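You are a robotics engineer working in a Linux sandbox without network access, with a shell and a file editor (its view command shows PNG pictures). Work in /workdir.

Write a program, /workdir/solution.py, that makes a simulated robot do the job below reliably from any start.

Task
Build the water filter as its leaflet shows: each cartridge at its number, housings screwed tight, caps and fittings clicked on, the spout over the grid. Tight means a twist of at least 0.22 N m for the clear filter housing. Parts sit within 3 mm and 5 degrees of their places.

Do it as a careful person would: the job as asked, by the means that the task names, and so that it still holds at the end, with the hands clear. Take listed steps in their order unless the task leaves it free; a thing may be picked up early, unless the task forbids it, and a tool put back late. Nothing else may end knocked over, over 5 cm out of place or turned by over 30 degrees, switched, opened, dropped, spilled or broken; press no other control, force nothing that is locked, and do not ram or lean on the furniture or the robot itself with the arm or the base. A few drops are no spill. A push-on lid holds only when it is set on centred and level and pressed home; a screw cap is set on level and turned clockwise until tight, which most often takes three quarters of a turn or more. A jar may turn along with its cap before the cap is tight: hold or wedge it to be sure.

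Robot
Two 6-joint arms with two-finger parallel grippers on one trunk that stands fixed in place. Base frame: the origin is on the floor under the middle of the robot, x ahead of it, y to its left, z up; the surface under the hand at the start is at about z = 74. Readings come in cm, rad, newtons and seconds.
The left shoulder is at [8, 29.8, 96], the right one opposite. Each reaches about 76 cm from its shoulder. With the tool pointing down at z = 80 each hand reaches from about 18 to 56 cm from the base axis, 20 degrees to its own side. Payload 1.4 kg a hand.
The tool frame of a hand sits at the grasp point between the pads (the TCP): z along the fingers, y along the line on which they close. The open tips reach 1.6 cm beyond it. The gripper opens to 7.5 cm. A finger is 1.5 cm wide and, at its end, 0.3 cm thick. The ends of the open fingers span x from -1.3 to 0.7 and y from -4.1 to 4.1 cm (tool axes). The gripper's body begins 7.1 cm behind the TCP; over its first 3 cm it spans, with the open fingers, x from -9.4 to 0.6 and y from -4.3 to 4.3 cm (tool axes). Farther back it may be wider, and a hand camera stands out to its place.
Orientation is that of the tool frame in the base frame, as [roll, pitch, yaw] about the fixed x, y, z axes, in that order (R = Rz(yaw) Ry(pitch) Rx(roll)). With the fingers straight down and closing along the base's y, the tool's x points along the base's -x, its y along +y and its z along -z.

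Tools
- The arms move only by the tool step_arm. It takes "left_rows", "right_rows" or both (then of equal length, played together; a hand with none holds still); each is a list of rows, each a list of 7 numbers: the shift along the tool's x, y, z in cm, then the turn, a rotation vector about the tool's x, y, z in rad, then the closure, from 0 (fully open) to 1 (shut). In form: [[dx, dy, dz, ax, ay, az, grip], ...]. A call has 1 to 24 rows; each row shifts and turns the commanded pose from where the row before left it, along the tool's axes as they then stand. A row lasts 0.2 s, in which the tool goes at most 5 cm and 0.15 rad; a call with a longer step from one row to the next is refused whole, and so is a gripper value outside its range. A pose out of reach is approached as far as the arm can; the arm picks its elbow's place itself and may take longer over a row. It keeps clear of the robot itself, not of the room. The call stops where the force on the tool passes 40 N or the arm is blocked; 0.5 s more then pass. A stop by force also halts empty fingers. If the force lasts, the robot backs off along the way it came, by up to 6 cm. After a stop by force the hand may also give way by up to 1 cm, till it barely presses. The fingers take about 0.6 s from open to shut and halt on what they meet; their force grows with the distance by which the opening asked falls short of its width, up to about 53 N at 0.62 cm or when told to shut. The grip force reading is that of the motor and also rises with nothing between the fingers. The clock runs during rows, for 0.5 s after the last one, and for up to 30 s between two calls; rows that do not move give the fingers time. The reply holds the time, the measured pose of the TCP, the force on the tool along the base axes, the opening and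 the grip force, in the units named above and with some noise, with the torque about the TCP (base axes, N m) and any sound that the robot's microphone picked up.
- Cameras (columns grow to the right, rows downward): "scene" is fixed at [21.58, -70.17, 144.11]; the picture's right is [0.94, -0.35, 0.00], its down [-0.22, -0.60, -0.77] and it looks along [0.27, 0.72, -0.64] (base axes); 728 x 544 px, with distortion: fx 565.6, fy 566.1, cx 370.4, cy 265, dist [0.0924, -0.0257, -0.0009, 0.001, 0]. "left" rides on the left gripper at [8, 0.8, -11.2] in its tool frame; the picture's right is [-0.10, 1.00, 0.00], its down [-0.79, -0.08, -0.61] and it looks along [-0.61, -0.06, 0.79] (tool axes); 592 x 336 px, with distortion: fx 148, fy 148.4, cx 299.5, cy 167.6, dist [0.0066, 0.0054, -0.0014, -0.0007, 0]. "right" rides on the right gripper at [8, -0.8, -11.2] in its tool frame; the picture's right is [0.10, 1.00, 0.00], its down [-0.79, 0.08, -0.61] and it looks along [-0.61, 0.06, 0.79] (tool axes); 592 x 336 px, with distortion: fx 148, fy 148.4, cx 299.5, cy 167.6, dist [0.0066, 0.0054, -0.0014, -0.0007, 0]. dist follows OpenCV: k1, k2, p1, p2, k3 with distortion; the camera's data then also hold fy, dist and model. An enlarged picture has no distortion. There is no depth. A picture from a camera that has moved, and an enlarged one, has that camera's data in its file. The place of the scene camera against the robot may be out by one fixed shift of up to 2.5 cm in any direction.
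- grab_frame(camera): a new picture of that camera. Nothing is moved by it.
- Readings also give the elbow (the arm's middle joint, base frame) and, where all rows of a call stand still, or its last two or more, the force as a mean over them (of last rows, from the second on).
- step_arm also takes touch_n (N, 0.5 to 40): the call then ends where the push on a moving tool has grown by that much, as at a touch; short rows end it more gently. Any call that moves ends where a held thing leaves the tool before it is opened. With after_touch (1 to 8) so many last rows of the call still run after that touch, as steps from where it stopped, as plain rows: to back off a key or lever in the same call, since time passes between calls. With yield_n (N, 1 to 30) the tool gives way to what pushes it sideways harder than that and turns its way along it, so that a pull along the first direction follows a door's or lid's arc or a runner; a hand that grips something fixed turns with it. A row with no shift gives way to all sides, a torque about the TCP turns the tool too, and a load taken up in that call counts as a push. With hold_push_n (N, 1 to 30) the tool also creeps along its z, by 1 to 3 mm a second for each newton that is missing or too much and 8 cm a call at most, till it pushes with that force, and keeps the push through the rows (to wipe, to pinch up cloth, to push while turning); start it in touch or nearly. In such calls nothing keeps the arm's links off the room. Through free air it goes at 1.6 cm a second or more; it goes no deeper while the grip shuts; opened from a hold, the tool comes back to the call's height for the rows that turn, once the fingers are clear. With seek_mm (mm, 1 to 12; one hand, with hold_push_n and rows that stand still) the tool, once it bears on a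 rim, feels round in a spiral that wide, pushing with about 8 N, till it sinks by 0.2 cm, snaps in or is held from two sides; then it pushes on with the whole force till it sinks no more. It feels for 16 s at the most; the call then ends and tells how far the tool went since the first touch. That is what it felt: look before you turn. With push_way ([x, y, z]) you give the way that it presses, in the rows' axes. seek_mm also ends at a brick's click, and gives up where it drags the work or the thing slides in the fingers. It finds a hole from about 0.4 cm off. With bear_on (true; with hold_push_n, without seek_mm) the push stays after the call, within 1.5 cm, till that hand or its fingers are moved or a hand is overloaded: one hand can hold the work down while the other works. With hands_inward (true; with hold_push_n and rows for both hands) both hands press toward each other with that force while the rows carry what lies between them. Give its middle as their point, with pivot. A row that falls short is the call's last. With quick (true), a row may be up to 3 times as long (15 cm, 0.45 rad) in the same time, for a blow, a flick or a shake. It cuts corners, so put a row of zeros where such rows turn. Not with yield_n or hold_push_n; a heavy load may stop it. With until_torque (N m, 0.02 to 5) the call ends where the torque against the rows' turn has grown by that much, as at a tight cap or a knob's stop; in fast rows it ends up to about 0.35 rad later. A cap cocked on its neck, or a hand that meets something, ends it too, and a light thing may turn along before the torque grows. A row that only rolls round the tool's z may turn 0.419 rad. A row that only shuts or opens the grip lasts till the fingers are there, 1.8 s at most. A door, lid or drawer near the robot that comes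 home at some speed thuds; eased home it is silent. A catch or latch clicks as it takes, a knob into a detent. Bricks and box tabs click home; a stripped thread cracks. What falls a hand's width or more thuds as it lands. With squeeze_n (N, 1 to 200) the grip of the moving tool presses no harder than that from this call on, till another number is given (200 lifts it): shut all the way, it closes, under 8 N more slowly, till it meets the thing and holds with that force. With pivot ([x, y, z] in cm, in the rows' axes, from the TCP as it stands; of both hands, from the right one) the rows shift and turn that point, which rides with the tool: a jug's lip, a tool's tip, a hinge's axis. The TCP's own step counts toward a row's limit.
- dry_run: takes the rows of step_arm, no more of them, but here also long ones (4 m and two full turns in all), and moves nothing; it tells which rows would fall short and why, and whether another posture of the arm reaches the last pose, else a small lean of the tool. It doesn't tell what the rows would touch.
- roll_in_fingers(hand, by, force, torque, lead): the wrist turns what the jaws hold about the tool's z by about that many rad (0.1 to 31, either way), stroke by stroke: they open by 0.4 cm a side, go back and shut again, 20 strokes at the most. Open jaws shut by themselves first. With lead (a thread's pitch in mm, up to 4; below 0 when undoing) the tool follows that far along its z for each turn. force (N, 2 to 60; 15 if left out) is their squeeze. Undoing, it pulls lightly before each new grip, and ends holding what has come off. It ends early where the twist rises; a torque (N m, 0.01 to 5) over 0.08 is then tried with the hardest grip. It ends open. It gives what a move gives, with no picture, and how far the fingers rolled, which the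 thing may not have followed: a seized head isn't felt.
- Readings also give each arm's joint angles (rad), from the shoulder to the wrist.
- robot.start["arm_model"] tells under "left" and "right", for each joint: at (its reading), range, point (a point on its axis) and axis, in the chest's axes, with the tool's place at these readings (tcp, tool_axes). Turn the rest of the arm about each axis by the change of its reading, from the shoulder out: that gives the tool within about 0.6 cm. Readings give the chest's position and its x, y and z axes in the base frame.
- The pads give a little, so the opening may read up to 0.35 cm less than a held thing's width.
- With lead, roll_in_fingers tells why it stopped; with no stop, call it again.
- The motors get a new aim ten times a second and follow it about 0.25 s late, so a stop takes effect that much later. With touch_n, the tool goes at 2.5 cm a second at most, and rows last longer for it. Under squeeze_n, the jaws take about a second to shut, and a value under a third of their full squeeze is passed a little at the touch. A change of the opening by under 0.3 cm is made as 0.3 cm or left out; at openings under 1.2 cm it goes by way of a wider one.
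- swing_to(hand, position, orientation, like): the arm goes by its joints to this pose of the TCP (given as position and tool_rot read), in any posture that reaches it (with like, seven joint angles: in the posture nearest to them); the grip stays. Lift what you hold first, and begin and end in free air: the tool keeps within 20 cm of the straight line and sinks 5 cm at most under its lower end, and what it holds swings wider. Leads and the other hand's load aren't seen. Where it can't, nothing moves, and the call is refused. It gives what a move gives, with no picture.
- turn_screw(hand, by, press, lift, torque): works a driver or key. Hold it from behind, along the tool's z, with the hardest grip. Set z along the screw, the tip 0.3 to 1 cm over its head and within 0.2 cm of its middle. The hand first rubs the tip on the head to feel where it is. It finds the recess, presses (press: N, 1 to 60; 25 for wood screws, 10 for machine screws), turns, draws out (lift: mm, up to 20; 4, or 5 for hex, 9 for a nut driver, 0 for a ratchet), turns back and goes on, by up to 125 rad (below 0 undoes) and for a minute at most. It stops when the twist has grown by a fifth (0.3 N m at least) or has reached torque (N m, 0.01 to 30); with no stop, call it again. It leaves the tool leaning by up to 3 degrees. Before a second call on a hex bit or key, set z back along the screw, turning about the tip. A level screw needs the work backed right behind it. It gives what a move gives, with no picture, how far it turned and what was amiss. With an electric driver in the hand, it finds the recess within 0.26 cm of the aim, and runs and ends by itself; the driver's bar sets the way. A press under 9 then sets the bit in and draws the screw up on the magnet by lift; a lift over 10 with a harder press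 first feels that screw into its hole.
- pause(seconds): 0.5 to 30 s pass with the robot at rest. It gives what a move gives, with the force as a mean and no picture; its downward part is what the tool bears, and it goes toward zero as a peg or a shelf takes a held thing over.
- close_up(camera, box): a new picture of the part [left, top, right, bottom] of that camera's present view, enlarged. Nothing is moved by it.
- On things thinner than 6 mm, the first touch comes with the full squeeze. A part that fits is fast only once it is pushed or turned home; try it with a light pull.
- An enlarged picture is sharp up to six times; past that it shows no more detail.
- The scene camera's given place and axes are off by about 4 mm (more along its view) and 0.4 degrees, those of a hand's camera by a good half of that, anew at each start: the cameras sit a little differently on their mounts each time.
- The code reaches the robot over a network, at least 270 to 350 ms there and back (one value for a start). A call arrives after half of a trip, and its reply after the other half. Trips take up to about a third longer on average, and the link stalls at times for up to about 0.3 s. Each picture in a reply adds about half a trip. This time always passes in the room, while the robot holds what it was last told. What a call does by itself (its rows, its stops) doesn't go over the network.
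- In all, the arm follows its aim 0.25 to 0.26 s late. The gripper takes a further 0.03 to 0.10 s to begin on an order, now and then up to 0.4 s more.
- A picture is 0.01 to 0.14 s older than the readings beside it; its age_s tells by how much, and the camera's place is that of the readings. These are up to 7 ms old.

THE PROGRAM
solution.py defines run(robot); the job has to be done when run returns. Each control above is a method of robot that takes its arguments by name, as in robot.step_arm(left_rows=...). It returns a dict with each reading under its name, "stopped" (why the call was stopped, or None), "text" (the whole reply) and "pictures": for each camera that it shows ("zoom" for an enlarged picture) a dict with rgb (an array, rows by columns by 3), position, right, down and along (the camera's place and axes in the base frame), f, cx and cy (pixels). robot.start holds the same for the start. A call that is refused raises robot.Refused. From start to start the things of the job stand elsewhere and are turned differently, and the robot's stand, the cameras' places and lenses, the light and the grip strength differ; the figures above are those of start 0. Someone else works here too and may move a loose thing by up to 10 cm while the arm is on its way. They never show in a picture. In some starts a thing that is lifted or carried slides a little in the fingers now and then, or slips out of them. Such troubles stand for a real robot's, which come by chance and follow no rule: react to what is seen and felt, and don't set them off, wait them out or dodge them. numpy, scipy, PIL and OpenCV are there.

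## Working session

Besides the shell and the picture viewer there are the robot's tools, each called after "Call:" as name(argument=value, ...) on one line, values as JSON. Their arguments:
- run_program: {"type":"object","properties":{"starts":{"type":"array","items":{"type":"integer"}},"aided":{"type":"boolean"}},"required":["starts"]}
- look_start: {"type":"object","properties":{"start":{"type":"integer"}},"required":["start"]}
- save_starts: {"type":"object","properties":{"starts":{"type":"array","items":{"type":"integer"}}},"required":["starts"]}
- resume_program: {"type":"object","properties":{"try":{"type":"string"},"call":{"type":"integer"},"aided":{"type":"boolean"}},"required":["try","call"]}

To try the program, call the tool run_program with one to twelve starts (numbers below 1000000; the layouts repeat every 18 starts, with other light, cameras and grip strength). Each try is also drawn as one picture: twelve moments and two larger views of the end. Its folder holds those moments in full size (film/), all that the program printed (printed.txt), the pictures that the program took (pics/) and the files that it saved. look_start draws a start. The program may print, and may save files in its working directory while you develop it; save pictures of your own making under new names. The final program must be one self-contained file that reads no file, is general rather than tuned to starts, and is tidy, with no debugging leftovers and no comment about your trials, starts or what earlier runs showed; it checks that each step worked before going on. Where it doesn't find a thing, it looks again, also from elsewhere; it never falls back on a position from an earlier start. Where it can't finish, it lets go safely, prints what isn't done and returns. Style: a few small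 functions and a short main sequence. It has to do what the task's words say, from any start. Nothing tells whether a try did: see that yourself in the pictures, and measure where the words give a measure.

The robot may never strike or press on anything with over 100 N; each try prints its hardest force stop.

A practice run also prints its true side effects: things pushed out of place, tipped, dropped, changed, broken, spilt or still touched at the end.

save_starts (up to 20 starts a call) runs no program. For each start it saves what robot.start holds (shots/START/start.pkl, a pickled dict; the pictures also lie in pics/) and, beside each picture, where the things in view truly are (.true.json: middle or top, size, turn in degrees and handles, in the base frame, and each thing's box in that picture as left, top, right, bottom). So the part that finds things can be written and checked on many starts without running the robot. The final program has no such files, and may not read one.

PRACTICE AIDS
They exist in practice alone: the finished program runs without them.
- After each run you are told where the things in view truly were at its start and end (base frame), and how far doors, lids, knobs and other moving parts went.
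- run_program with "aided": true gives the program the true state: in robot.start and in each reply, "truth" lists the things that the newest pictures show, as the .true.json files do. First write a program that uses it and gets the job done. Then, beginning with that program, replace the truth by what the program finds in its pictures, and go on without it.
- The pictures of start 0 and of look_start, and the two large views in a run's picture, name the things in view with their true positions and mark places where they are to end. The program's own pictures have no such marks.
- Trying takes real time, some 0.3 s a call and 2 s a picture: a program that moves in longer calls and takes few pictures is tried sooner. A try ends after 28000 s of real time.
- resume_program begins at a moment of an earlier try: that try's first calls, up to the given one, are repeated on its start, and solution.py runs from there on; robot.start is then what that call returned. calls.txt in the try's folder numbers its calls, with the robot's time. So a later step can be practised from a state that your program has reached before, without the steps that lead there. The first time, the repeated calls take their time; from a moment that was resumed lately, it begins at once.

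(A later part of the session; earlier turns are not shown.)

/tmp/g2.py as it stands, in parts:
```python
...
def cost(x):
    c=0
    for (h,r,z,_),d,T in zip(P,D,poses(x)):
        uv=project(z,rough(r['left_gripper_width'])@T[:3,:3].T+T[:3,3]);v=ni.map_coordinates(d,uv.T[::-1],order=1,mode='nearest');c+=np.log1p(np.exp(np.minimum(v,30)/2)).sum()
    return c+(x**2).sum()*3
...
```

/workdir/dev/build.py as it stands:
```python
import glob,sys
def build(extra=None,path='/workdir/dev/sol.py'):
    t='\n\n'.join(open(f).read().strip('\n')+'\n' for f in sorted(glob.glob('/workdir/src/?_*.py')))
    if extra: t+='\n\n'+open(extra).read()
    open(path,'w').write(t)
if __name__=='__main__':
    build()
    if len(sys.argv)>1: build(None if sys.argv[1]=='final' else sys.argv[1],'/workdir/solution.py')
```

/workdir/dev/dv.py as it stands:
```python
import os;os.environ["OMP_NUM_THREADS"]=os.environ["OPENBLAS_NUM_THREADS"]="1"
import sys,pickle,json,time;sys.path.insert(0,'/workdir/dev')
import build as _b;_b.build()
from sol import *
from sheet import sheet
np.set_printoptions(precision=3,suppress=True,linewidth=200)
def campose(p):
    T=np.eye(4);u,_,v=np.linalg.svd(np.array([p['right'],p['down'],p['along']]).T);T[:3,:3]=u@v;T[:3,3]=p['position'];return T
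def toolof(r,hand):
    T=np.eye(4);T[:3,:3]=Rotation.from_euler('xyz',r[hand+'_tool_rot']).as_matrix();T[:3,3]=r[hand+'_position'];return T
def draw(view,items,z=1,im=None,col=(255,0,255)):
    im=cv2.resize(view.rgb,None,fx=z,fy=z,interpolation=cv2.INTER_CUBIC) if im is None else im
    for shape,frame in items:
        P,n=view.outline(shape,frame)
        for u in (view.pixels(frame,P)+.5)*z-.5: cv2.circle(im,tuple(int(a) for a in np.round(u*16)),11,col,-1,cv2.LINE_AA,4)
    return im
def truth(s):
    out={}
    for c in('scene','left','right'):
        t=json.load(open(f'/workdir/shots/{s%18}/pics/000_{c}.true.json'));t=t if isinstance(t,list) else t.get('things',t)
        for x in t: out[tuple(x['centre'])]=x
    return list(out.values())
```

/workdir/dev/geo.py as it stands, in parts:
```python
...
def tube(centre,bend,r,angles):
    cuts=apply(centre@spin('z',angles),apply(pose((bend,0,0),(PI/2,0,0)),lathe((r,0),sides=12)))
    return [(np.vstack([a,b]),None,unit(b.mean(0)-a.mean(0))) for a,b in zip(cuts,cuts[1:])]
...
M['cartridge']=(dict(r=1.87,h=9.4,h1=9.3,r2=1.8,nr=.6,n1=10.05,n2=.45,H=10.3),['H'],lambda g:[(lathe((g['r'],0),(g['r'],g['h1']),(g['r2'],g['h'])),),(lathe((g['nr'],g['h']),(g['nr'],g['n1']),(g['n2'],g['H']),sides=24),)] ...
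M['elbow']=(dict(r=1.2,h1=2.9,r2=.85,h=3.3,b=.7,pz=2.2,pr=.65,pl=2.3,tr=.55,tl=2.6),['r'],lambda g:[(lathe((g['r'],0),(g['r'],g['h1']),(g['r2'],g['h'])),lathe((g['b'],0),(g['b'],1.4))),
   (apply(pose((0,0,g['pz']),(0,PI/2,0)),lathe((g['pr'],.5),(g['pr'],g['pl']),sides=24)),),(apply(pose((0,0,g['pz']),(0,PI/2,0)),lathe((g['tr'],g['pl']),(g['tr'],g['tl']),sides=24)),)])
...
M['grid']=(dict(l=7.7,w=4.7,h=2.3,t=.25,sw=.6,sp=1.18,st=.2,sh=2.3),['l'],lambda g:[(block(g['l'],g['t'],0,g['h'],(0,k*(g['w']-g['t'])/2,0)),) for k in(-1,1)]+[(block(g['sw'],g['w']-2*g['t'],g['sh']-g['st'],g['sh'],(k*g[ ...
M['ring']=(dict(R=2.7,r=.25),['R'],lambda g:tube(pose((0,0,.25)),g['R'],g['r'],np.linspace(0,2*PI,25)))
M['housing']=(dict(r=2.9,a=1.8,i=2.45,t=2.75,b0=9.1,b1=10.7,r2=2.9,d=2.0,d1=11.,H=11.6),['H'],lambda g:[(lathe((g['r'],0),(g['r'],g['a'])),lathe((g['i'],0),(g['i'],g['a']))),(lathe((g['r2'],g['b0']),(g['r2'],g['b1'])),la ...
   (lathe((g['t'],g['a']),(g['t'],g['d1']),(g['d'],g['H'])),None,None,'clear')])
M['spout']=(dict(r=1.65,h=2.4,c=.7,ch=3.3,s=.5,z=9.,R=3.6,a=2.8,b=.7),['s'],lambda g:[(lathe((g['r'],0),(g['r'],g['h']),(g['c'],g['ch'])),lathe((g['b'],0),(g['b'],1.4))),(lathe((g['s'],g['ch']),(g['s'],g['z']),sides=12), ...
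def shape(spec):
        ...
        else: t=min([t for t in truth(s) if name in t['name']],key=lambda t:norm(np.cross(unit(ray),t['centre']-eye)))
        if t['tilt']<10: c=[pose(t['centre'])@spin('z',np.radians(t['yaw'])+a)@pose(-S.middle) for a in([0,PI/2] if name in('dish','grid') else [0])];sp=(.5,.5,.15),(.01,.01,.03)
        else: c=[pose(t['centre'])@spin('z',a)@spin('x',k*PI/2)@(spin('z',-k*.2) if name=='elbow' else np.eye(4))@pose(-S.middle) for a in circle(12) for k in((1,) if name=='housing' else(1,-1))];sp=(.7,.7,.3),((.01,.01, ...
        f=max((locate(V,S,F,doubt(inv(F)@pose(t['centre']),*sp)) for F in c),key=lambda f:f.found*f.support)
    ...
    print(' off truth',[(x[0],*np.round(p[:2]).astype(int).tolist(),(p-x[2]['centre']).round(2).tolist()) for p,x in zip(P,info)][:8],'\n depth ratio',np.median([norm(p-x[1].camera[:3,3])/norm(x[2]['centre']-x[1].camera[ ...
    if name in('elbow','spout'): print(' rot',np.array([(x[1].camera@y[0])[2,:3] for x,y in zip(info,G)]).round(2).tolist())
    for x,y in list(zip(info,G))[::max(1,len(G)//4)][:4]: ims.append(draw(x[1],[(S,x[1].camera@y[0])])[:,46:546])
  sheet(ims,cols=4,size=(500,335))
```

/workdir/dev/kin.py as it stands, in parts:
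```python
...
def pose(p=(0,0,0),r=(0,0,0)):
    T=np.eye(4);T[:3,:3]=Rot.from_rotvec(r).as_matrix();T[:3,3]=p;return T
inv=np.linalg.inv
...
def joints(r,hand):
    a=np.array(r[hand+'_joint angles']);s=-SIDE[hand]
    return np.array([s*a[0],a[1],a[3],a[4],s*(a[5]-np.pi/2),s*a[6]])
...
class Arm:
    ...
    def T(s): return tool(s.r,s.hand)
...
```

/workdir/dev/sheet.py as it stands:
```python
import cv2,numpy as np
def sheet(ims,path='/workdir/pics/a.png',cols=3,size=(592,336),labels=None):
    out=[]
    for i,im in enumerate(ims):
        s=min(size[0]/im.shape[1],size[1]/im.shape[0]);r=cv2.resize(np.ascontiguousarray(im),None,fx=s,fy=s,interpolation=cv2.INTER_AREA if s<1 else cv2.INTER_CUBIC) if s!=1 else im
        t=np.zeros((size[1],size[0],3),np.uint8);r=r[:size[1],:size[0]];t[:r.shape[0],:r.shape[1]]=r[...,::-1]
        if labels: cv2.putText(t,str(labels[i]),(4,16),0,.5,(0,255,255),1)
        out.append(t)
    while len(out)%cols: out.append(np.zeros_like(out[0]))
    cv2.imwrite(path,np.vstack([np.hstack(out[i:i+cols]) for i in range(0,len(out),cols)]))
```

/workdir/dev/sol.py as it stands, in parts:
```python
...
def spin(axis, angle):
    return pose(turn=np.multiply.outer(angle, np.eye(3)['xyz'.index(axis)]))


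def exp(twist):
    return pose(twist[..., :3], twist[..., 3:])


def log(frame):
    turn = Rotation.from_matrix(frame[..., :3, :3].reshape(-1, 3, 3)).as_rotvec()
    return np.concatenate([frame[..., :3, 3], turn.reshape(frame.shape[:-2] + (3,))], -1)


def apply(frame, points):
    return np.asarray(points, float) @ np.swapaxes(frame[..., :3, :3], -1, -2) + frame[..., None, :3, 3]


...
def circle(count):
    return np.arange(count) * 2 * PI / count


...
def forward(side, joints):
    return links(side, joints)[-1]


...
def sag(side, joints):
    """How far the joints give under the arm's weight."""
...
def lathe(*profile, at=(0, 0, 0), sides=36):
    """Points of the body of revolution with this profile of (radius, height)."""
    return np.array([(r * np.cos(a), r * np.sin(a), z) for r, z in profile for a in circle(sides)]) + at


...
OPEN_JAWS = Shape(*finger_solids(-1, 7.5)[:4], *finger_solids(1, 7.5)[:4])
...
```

View /workdir/pics/a.png

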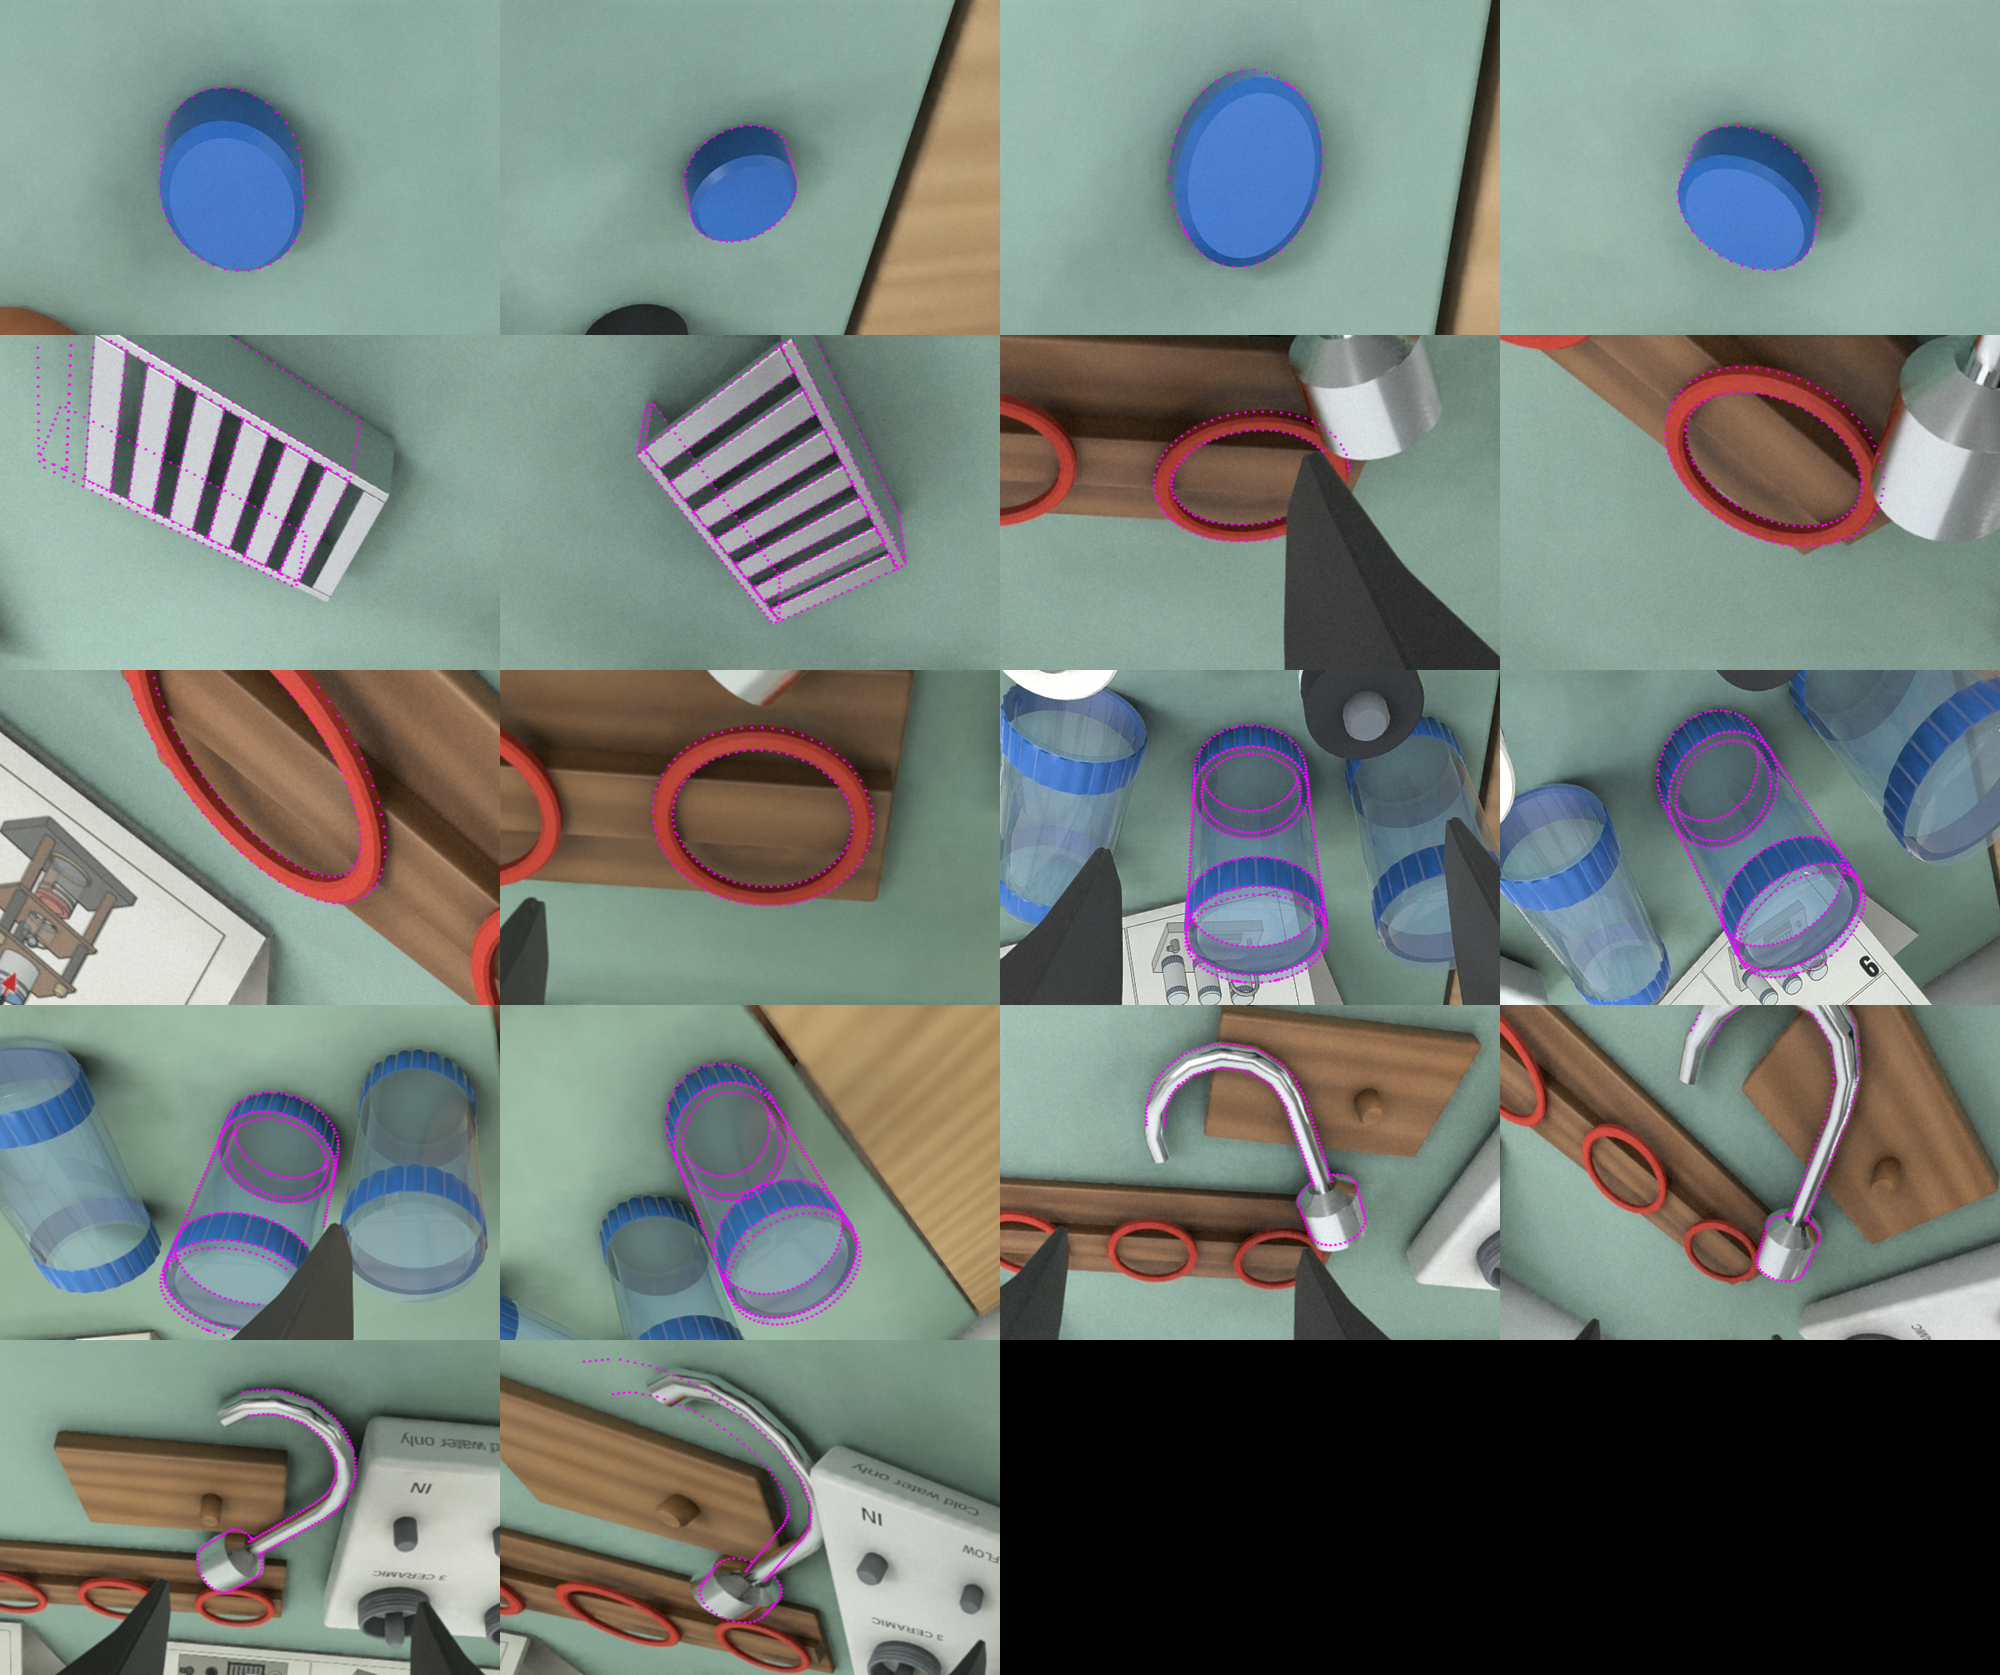

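```bash
cd /workdir/dev; cat > /tmp/f5.py <<'E'
exec(open('/workdir/dev/dv.py').read())
import kin
SIDE={'left':1,'right':-1}
CAL=pickle.load(open('/workdir/dev/cal2.pkl','rb'))
for s in(0,1):
    L=pickle.load(open(f'/workdir/runs/004_start{s}/log.pkl','rb'))
    for h in SIDE:
        vs=[v for v in L['views'] if v['hand']==h]
        D=np.array([np.r_[toolof(v['r'],h)[:3,3]-forward(SIDE[h],kin.joints(v['r'],h))[:3,3],log(inv(forward(SIDE[h],kin.joints(v['r'],h)))@toolof(v['r'],h))[3:]] for v in vs]);print('fk-read',s,h,D.mean(0),D.std(0))
def solve(sights,mounts,B0,extra):
    def model(x,h,q):
        k=3+15*(h=='right');return pose(x[k+12:k+15])@forward(SIDE[h],q+x[k:k+6])@mounts[h]@exp(x[k+6:k+12])
    def base(x): return pose((x[0],x[1],0))@B0@spin('z',x[2])
    def res(x):
        out=[]
        for h in SIDE:
            q,M,W=(np.array(a) for a in zip(*[s[1:] for s in sights if s[0]==h]))
            out.append((W@log(inv(base(x))@model(x,h,q)@M)[...,None]).ravel())
        return np.r_[np.concatenate(out),x/np.r_[9,9,1,np.tile([.02,.02,.02,.05,.04,.04,.05,.05,.1,.004,.004,.004,*extra],2)]]
    o=least_squares(res,np.zeros(33),loss='soft_l1',f_scale=2)
    return o,model,base(o.x)
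z=1e-4
for s,B in((0,pose((48.36,1.53,77.33))),(1,pose((43.1,-8.2,77.33)))):
    c=CAL[s]
    for extra in([z]*3,[1]*3):
        o,model,Bf=solve(c['sights'],c['mounts'],B,extra)
        print(s,'cost',o.cost.round(1),Bf[:3,3],np.degrees(log(Bf)[5]).round(2),'\n  ',np.degrees(o.x[3:9]).round(1),o.x[15:18],np.degrees(o.x[18:24]).round(1),o.x[30:])
    for h in SIDE:
        S=[x for x in c['sights'] if x[0]==h];T=np.array([B@inv(x[2])@inv(c[h][1]) for x in S]);R=np.array([forward(SIDE[h],x[1]-sag(SIDE[h],x[1])) for x in S])
        E=T[:,:3,3]-R[:,:3,3];print('  raw tcp err',h,E.mean(0),E.std(0))
E
python /tmp/f5.py
```

```text
fk-read 0 left [-0.001  0.002 -0.002 -0.     0.     0.   ] [0.028 0.02  0.024 0.001 0.001 0.001]
fk-read 0 right [ 0.001 -0.005 -0.001 -0.     0.    -0.   ] [0.028 0.02  0.034 0.001 0.001 0.001]
fk-read 1 left [-0.002  0.005 -0.015 -0.     0.001  0.   ] [0.022 0.024 0.021 0.001 0.001 0.001]
fk-read 1 right [-0.004  0.011  0.002 -0.    -0.    -0.   ] [0.021 0.022 0.027 0.001 0.001 0.001]
0 cost 68.1 [48.957  2.978 77.33 ] 1.72 
   [ 1.  -0.5 -0.6  0.2 -2.   0.1] [ 0. -0. -0.] [ 1.6 -0.2 -1.4 -3.3 -0.3 -1.8] [-0.  0.  0.]
0 cost 54.8 [49.035  2.234 77.33 ] 0.76 
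   [ 0.3 -0.6 -0.6  0.3 -2.   0.3] [ 0.489 -0.225 -0.107] [ 0.4 -0.2 -1.  -3.6 -0.4 -2. ] [-0.498  0.217  0.134]
  raw tcp err left [ 0.013 -0.028 -0.111] [0.074 0.079 0.155]
  raw tcp err right [-0.485  0.528  0.821] [0.262 0.289 0.285]
1 cost 128.8 [43.733 -7.01  77.33 ] 1.65 
   [ 1.  -0.  -0.8  1.5 -2.   2. ] [ 0. -0. -0.] [ 2.1 -0.2 -1.1 -2.2  1.   1.5] [-0.  0.  0.]
1 cost 116.9 [43.607 -7.765 77.33 ] 0.52 
   [ 0.1 -0.1 -0.8  1.6 -2.   2.2] [ 0.582 -0.186 -0.061] [ 0.7 -0.2 -0.6 -2.6  1.   1.2] [-0.589  0.18   0.225]
  raw tcp err left [ 0.022  0.455 -0.411] [0.189 0.134 0.281]
  raw tcp err right [-0.588  0.397  0.348] [0.211 0.293 0.269]
```

```bash
cd /workdir/dev; cat > /tmp/p1.py <<'E'
exec(open('/workdir/dev/dv.py').read())
L=[pickle.load(open(f'/workdir/runs/005_start{s}/log.pkl','rb'))['views'] for s in(0,1)]
pick=[(0,50),(0,61),(0,52),(0,63),(0,66),(1,48),(1,57),(1,47),(0,27)]
sheet([np.clip(L[s][i]['zoom']['rgb']*1.25,0,255).astype(np.uint8) for s,i in pick],cols=3,size=(680,385),labels=pick)
E
python /tmp/p1.py
```

```text
(no output)
```

View /workdir/pics/a.png

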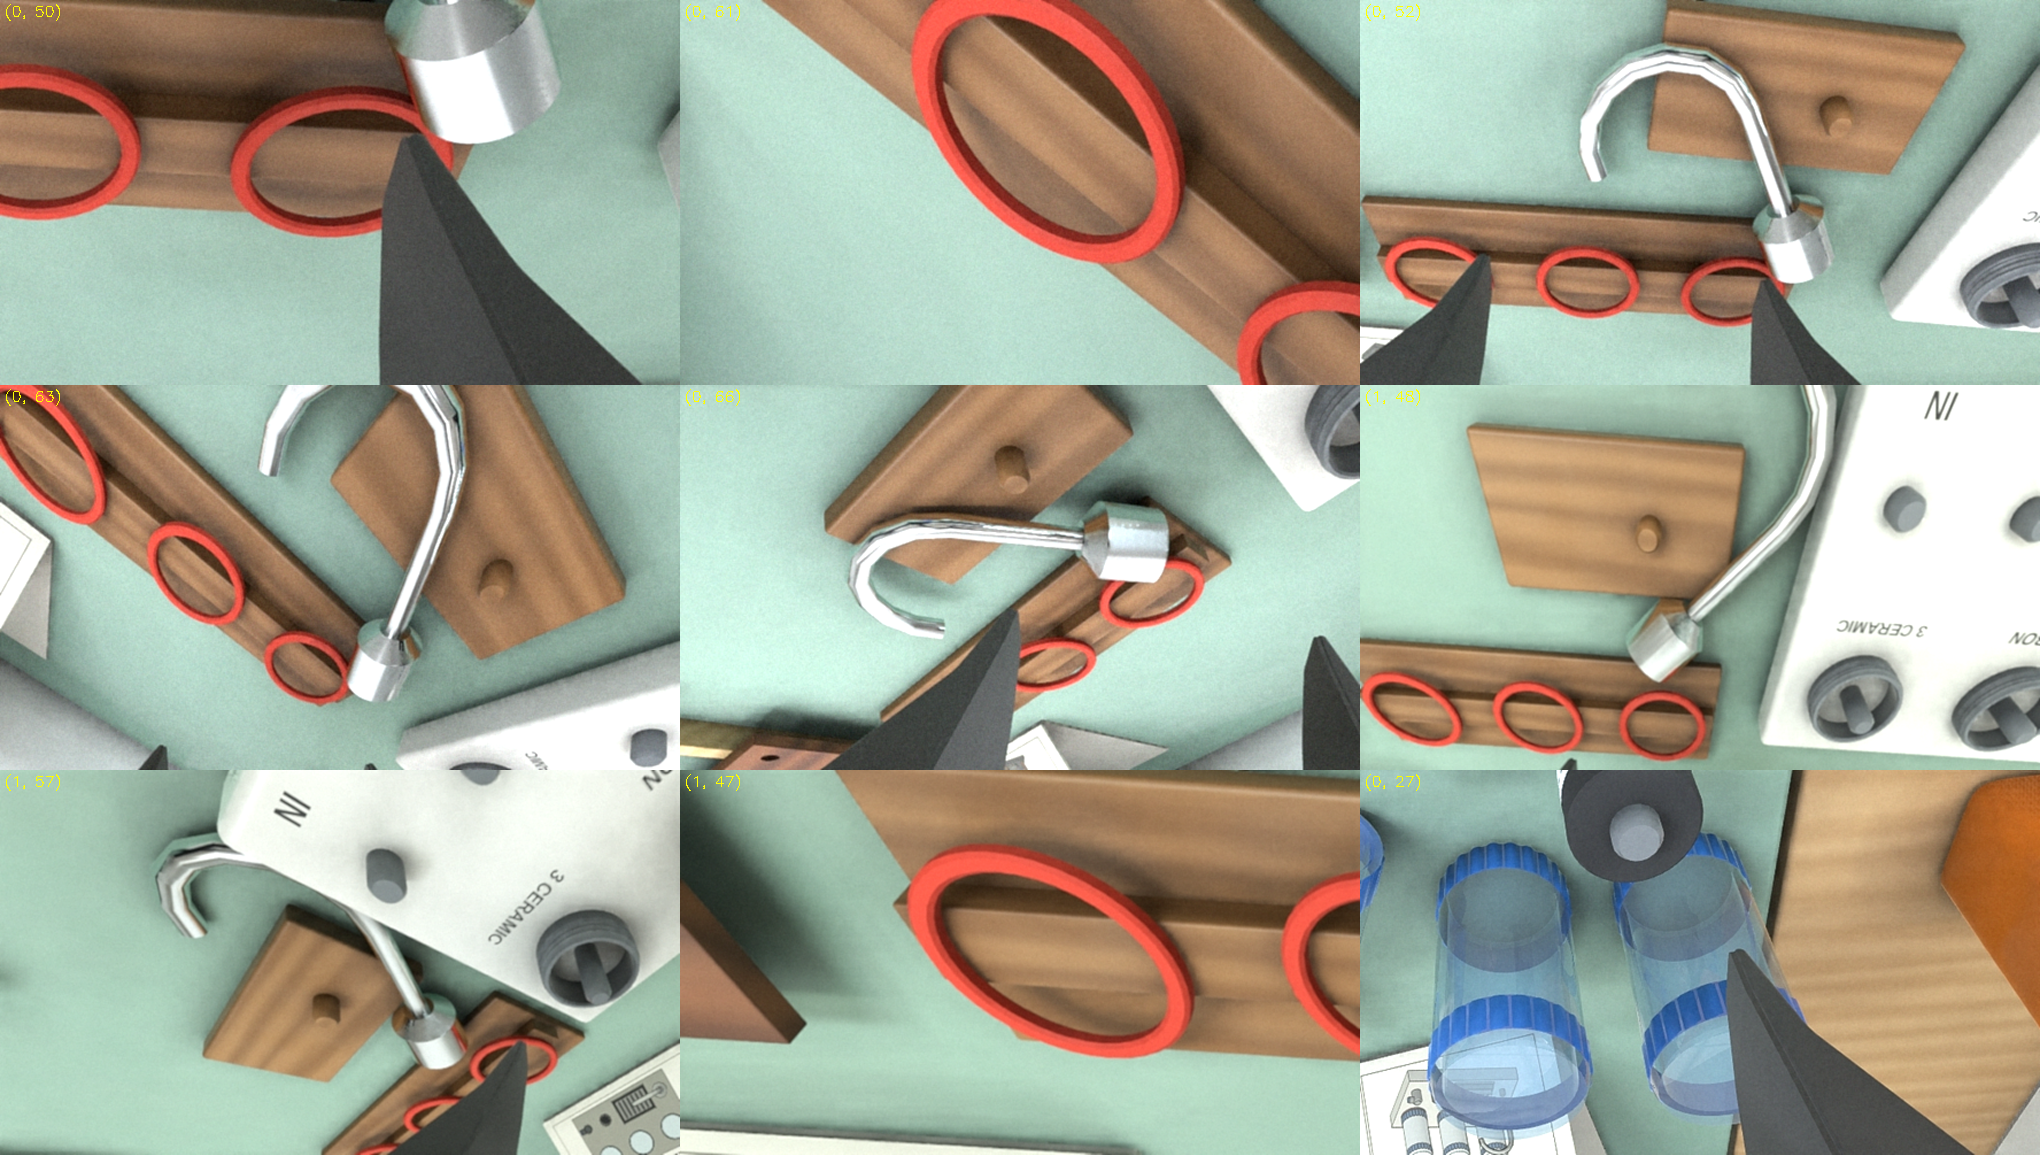

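```bash
cd /workdir/dev; python - <<'E'
s=open('geo.py').read()
s=s.replace("M['ring']=(dict(R=2.7,r=.25),['R'],lambda g:tube(pose((0,0,.25)),g['R'],g['r'],np.linspace(0,2*PI,25)))",
"M['ring']=(dict(R=2.95,i=2.45,h=.5,h1=.35,R2=2.8),['R'],lambda g:[(lathe((g['R'],0),(g['R'],g['h1']),(g['R2'],g['h'])),lathe((g['i'],0),(g['i'],g['h'])))])")
s=s.replace("M['spout']=(dict(r=1.65,h=2.4,c=.7,ch=3.3,s=.5,z=9.,R=3.6,a=2.8,b=.7),['s'],","M['spout']=(dict(r=1.62,h=2.45,c=.7,ch=3.25,s=.48,z=9.,R=3.55,e=1.,b=.7),['r'],")
s=s.replace("PI-np.linspace(0,g['a'],11)))","PI-np.linspace(0,PI,9))+[(lathe((g['s'],g['z']-g['e']),(g['s'],g['z']),sides=12,at=(2*g['R'],0,0)),None,UP)])")
s=s.replace("dict(r=1.2,h1=2.9,r2=.85,h=3.3,b=.7,pz=2.2,pr=.65,pl=2.3,tr=.55,tl=2.6)","dict(r=1.1,h1=2.7,r2=.75,h=3.1,b=.65,pz=2.1,pr=.6,pl=2.1,tr=.52,tl=2.4)")
s=s.replace("        if t['tilt']<10:","        if name!='elbow': t['centre']=apply(pose((.55,0,0),(0,0,.03)),[t['centre']])[0];t['yaw']+=1.7\n        else: t['centre']=np.array({0:(41.5,-19.7,75.1),1:(31.5,5,75.1)}[s]) if 0 else t['centre']+[0,1,0]\n        if t['tilt']<10:")
s=s.replace("for a in circle(12) for k","for a in circle(16) for k").replace("ims.append(draw(x[1],[(S,x[1].camera@y[0])])[:,46:546])","ims.append(draw(x[1],[(S,x[1].camera@y[0])])[:,46:546])").replace("[::max(1,len(G)//4)][:4]","[:8 if name!='ring' else 4]")
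s=s.replace("    if name in('elbow','spout'): print(","    if name in('elbow','spout'): print(np.round(P,2).tolist());print(")
open('geo.py','w').write(s)
E
time python geo.py ring spout elbow
```

```text
ring [0.64 0.7  0.61 0.58 0.56 0.57 0.63 0.65 0.6  0.58]
rms 0.47 {'R': 2.95, 'i': 2.492, 'h': 0.422, 'h1': 0.311, 'R2': 2.86}
 off truth [(0, 59, -19, [0.18, -0.2, -0.27]), (0, 59, -27, [0.19, -0.17, -0.25]), (0, 59, -19, [0.28, -0.19, -0.18]), (0, 59, -27, [0.26, -0.16, -0.13]), (0, 60, -35, [0.12, -0.08, 0.02]), (0, 59, -19, [0.19, -0.07, -0.03]), (1, 53, -26, [-0.43, -0.07, -0.23]), (1, 53, -35, [-0.27, -0.09, -0.23])] 
 depth ratio 1.005
spout [0.6  0.73 0.59 0.73 0.7  0.66 0.61 0.59 0.79]
rms 0.57 {'r': 1.62, 'h': 2.582, 'c': 0.635, 'ch': 3.338, 's': 0.475, 'z': 8.732, 'R': 3.642, 'e': 1.0, 'b': 0.7}
 off truth [(0, 52, -22, [0.7, -0.14, -0.93]), (0, 51, -22, [0.34, -0.13, -0.04]), (0, 51, -22, [0.64, -0.14, -0.73]), (0, 51, -22, [0.07, 0.07, 0.17]), (1, 41, -26, [-0.5, -0.21, 0.02]), (1, 41, -25, [-0.63, -0.1, -0.04]), (1, 42, -26, [-0.09, -0.24, -0.49]), (1, 41, -26, [-0.32, -0.33, -0.51])] 
 depth ratio 1.01
[[51.54, -22.24, 75.17], [51.17, -22.24, 76.06], [51.47, -22.24, 75.37], [50.9, -22.03, 76.27], [41.23, -25.58, 75.22], [41.1, -25.48, 75.16], [41.64, -25.62, 74.71], [41.41, -25.7, 74.69], [41.21, -25.78, 75.16]]
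 rot [[0.04, 0.98, -0.18], [0.02, 0.99, -0.1], [0.06, 0.98, -0.18], [0.01, 0.99, -0.1], [-0.12, 0.99, -0.03], [-0.02, 0.99, -0.13], [-0.18, 0.98, -0.04], [-0.19, 0.98, -0.05], [-0.13, 0.99, -0.03]]
elbow [0.66 0.62 0.64 0.71 0.8  0.71 0.66]
rms 0.43 {'r': 1.1, 'h1': 2.666, 'r2': 0.79, 'h': 3.06, 'b': 0.624, 'pz': 2.126, 'pr': 0.671, 'pl': 2.04, 'tr': 0.575, 'tl': 2.337}
 off truth [(0, 39, -17, [-1.22, -1.37, -0.31]), (0, 39, -17, [-1.51, -0.63, -0.57]), (0, 39, -17, [-0.43, -1.99, -0.25]), (0, 39, -17, [-0.62, -1.53, -0.61]), (0, 39, -17, [-0.41, -0.11, -0.42]), (1, 30, 4, [0.99, -1.82, -0.73]), (1, 30, 4, [-0.13, 0.08, -0.12])] 
 depth ratio 1.005
[[39.03, -16.93, 74.89], [39.0, -16.9, 74.63], [39.0, -16.73, 74.95], [39.16, -16.93, 74.59], [39.12, -17.02, 74.78], [29.7, 3.53, 74.47], [29.58, 3.64, 75.08]]
 rot [[-0.21, 0.98, 0.02], [-0.25, 0.97, -0.0], [-0.22, 0.98, 0.01], [-0.23, 0.97, 0.04], [-0.22, 0.98, 0.01], [-0.21, 0.98, 0.06], [-0.22, 0.98, 0.01]]
real	1m19.074s
user	1m11.908s
sys	0m1.310s
```

View /workdir/pics/a.png

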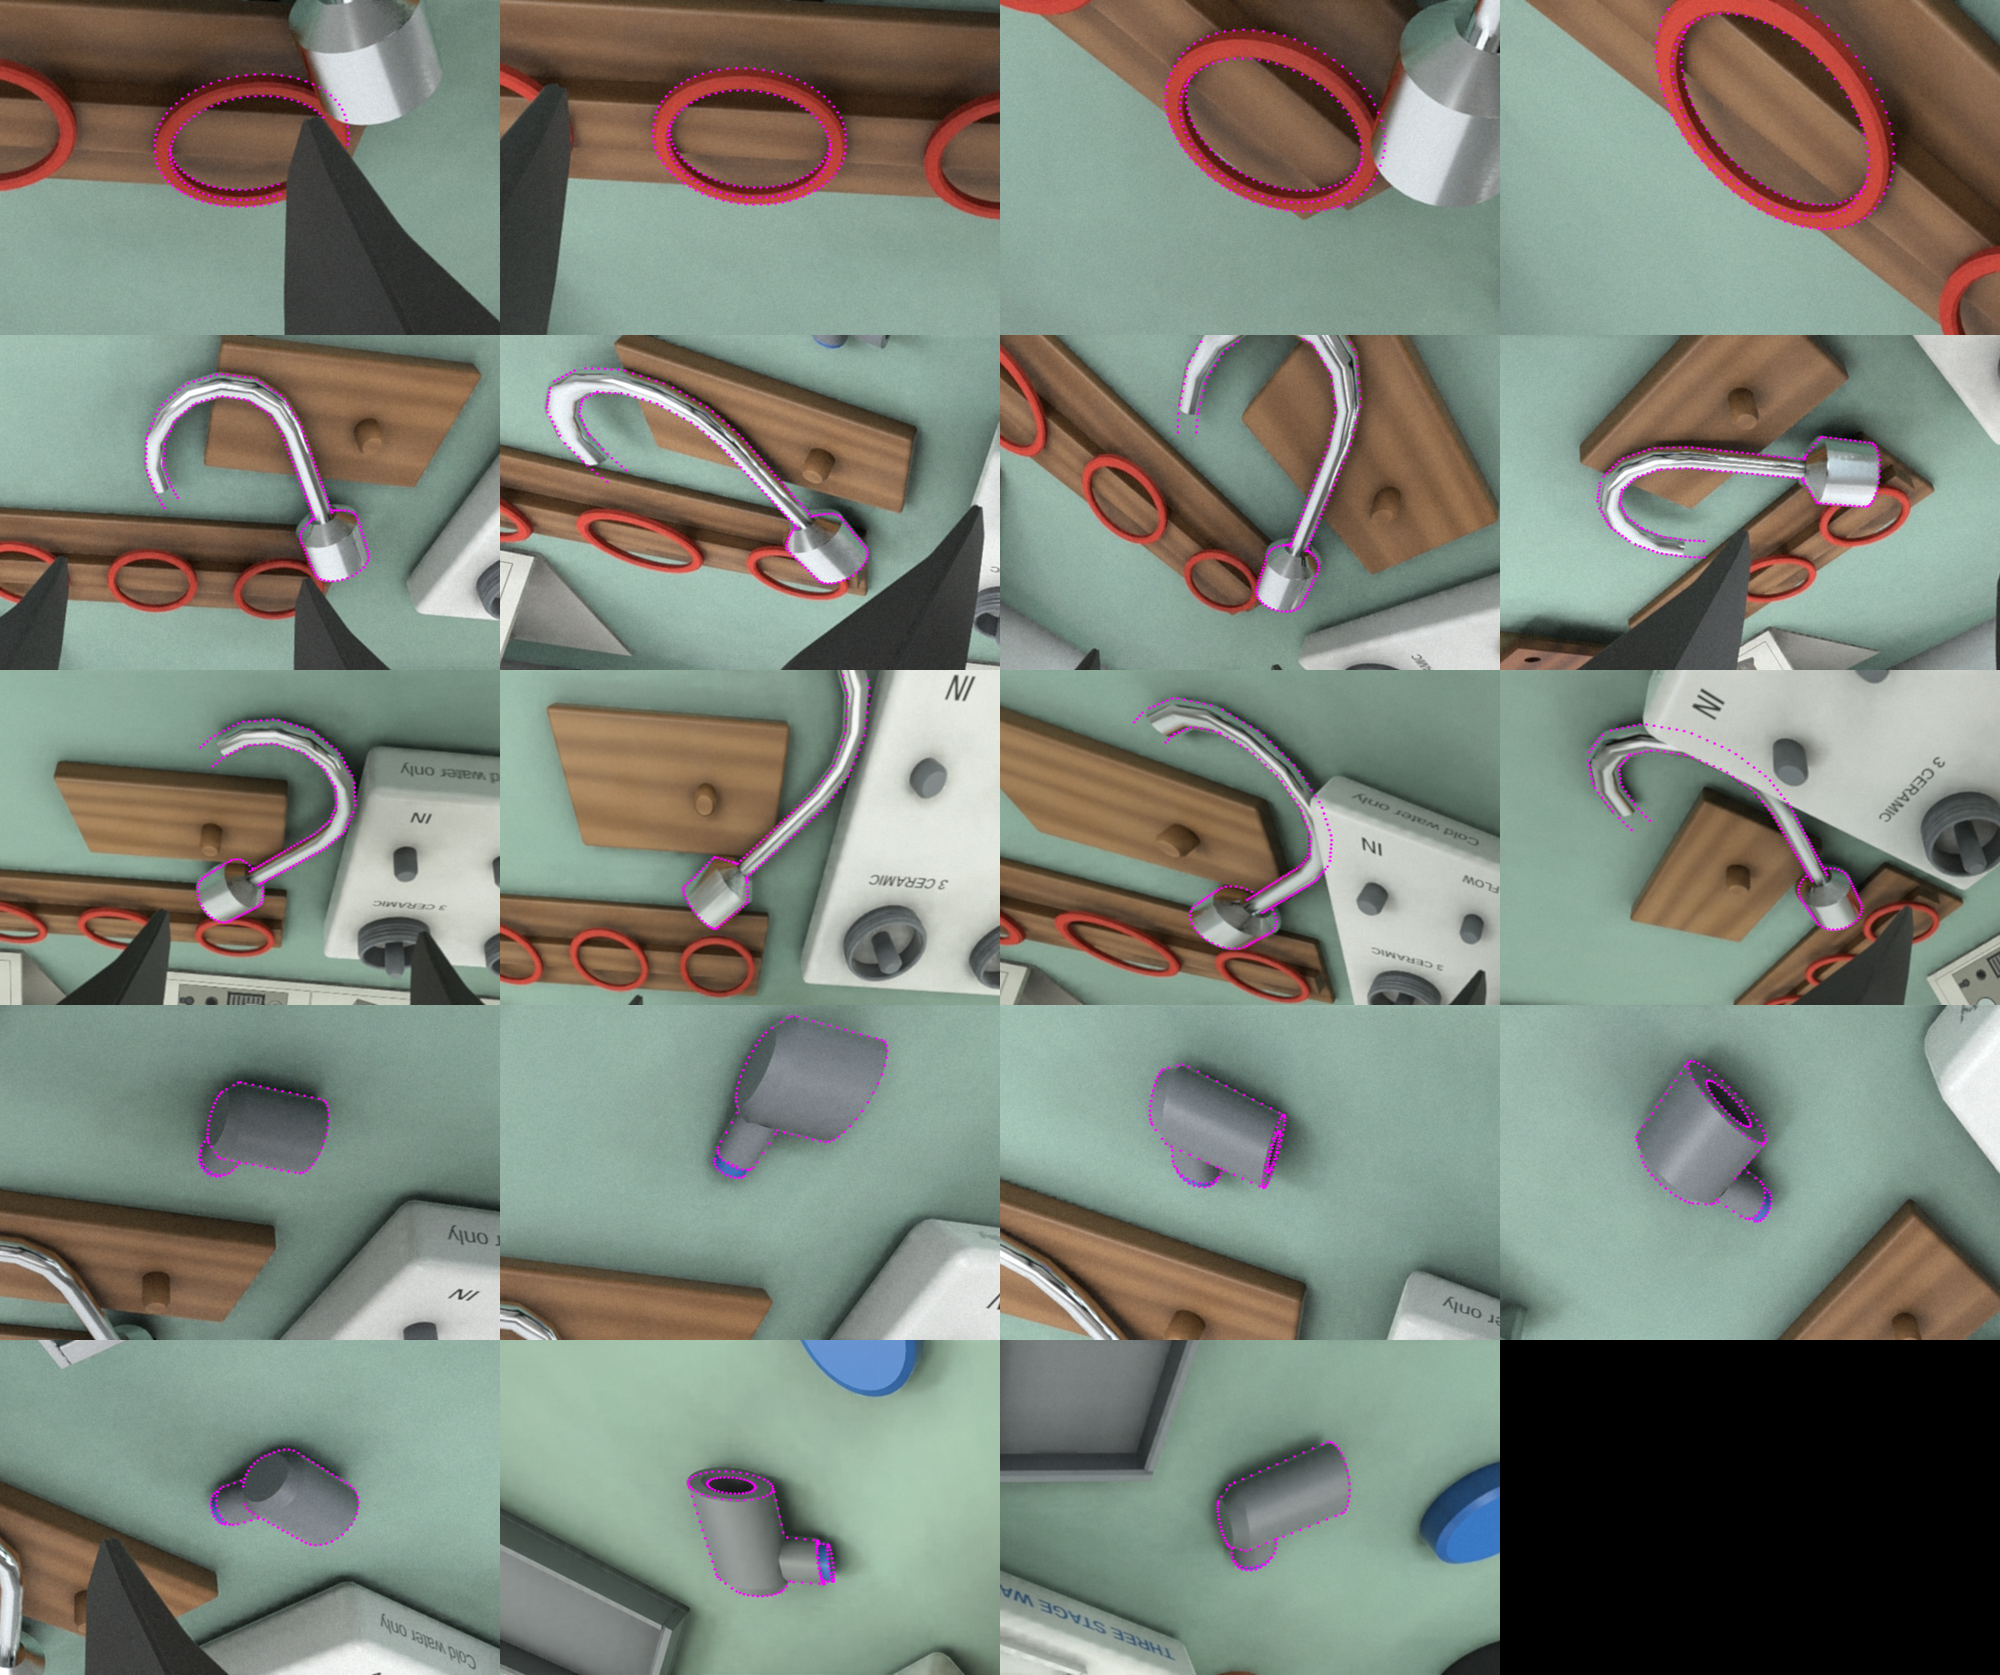

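```bash
cd /workdir/dev
cat > /tmp/col.py <<'E'
exec(open('/workdir/dev/geo.py').read().split("if __name__")[0])
def feat(rgb):
    l=np.log(rgb.astype(np.float32)+6);return np.dstack([l[...,0]-l[...,1],l[...,2]-l[...,1],l.mean(2)])
for s in range(0,18):
    st=pickle.load(open(f'/workdir/shots/{s}/start.pkl','rb'));o=[]
    for h in SIDE:
        F=feat(cv2.GaussianBlur(st['pictures'][h]['rgb'][:170,130:470],(0,0),1)).reshape(-1,3);k=(F[:,0]<-.08)&(F[:,0]>-.4)&(F[:,1]<.06)&(F[:,1]>-.3)&(F[:,2]>4.4)
        o+=[np.median(F[k],0).round(2),np.percentile(F[k],[5,95],axis=0).round(2).T.ravel(),k.mean().round(2)]
    print(s,*o)
E
python /tmp/col.py
```

```text
0 [-0.19 -0.06  4.98] [-0.21 -0.13 -0.08 -0.04  4.65  5.07] 0.31 [-0.17 -0.07  5.08] [-0.19 -0.13 -0.09 -0.05  4.75  5.22] 0.43
1 [-0.17 -0.12  5.03] [-0.19 -0.13 -0.15 -0.09  4.73  5.15] 0.49 [-0.18 -0.11  4.98] [-0.2  -0.14 -0.13 -0.08  4.67  5.15] 0.65
2 [-0.14 -0.12  4.99] [-0.15 -0.12 -0.14 -0.1   4.73  5.06] 0.5 [-0.16 -0.06  5.2 ] [-0.17 -0.13 -0.07 -0.03  4.89  5.33] 0.35
3 [-0.17 -0.09  5.05] [-0.19 -0.15 -0.11 -0.08  4.71  5.21] 0.52 [-0.14 -0.11  4.97] [-0.17 -0.12 -0.12 -0.1   4.58  5.15] 0.56
4 [-0.15 -0.1   5.06] [-0.17 -0.13 -0.11 -0.08  4.81  5.19] 0.46 [-0.16 -0.09  5.21] [-0.19 -0.13 -0.1  -0.05  4.87  5.34] 0.69
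5 [-0.11 -0.15  4.91] [-0.14 -0.09 -0.17 -0.14  4.65  5.04] 0.47 [-0.14 -0.14  4.97] [-0.17 -0.11 -0.16 -0.13  4.67  5.14] 0.44
6 [-0.21 -0.06  4.95] [-0.24 -0.14 -0.07 -0.02  4.66  5.11] 0.5 [-0.1  -0.1   4.91] [-0.24 -0.08 -0.26 -0.02  4.73  4.99] 0.02
7 [-0.16 -0.08  5.14] [-0.18 -0.13 -0.09 -0.06  4.89  5.22] 0.48 [-0.19 -0.06  5.11] [-0.21 -0.15 -0.07 -0.02  4.77  5.23] 0.48
8 [-0.15 -0.1   5.1 ] [-0.16 -0.13 -0.11 -0.09  4.83  5.17] 0.18 [-0.09 -0.14  5.19] [-0.11 -0.08 -0.15 -0.11  4.91  5.33] 0.39
9 [-0.18 -0.1   4.95] [-0.21 -0.15 -0.11 -0.08  4.62  5.12] 0.52 [-0.18 -0.1   4.93] [-0.22 -0.13 -0.11 -0.07  4.55  5.21] 0.57
10 [-0.15 -0.1   4.99] [-0.17 -0.13 -0.11 -0.08  4.71  5.1 ] 0.48 [-0.2  -0.05  5.02] [-0.22 -0.13 -0.07 -0.02  4.68  5.14] 0.57
11 [-0.15 -0.13  5.16] [-0.16 -0.13 -0.14 -0.12  4.86  5.22] 0.17 [-0.14 -0.12  5.18] [-0.15 -0.11 -0.13 -0.11  4.87  5.32] 0.34
12 [-0.15 -0.13  5.07] [-0.17 -0.13 -0.14 -0.11  4.76  5.14] 0.44 [-0.13 -0.14  4.86] [-0.15 -0.11 -0.15 -0.13  4.6   4.99] 0.48
13 [-0.17 -0.11  5.07] [-0.18 -0.14 -0.13 -0.09  4.75  5.14] 0.48 [-0.13 -0.11  5.05] [-0.15 -0.11 -0.13 -0.1   4.73  5.18] 0.55
14 [-0.15 -0.1   5.18] [-0.17 -0.13 -0.12 -0.09  4.92  5.27] 0.4 [-0.16 -0.09  5.11] [-0.17 -0.13 -0.11 -0.07  4.77  5.23] 0.45
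15 [-0.24 -0.02  5.17] [-0.25 -0.1  -0.04  0.05  4.46  5.25] 0.14 [-0.2  -0.04  5.13] [-0.22 -0.15 -0.05 -0.01  4.77  5.32] 0.41
16 [-0.17 -0.08  4.98] [-0.18 -0.13 -0.09 -0.05  4.72  5.07] 0.29 [-0.16 -0.09  5.03] [-0.17 -0.12 -0.1  -0.06  4.71  5.17] 0.34
17 [-0.17 -0.1   4.74] [-0.19 -0.15 -0.12 -0.08  4.48  4.87] 0.53 [-0.12 -0.1   4.88] [-0.14 -0.1  -0.12 -0.08  4.57  4.97] 0.57
```

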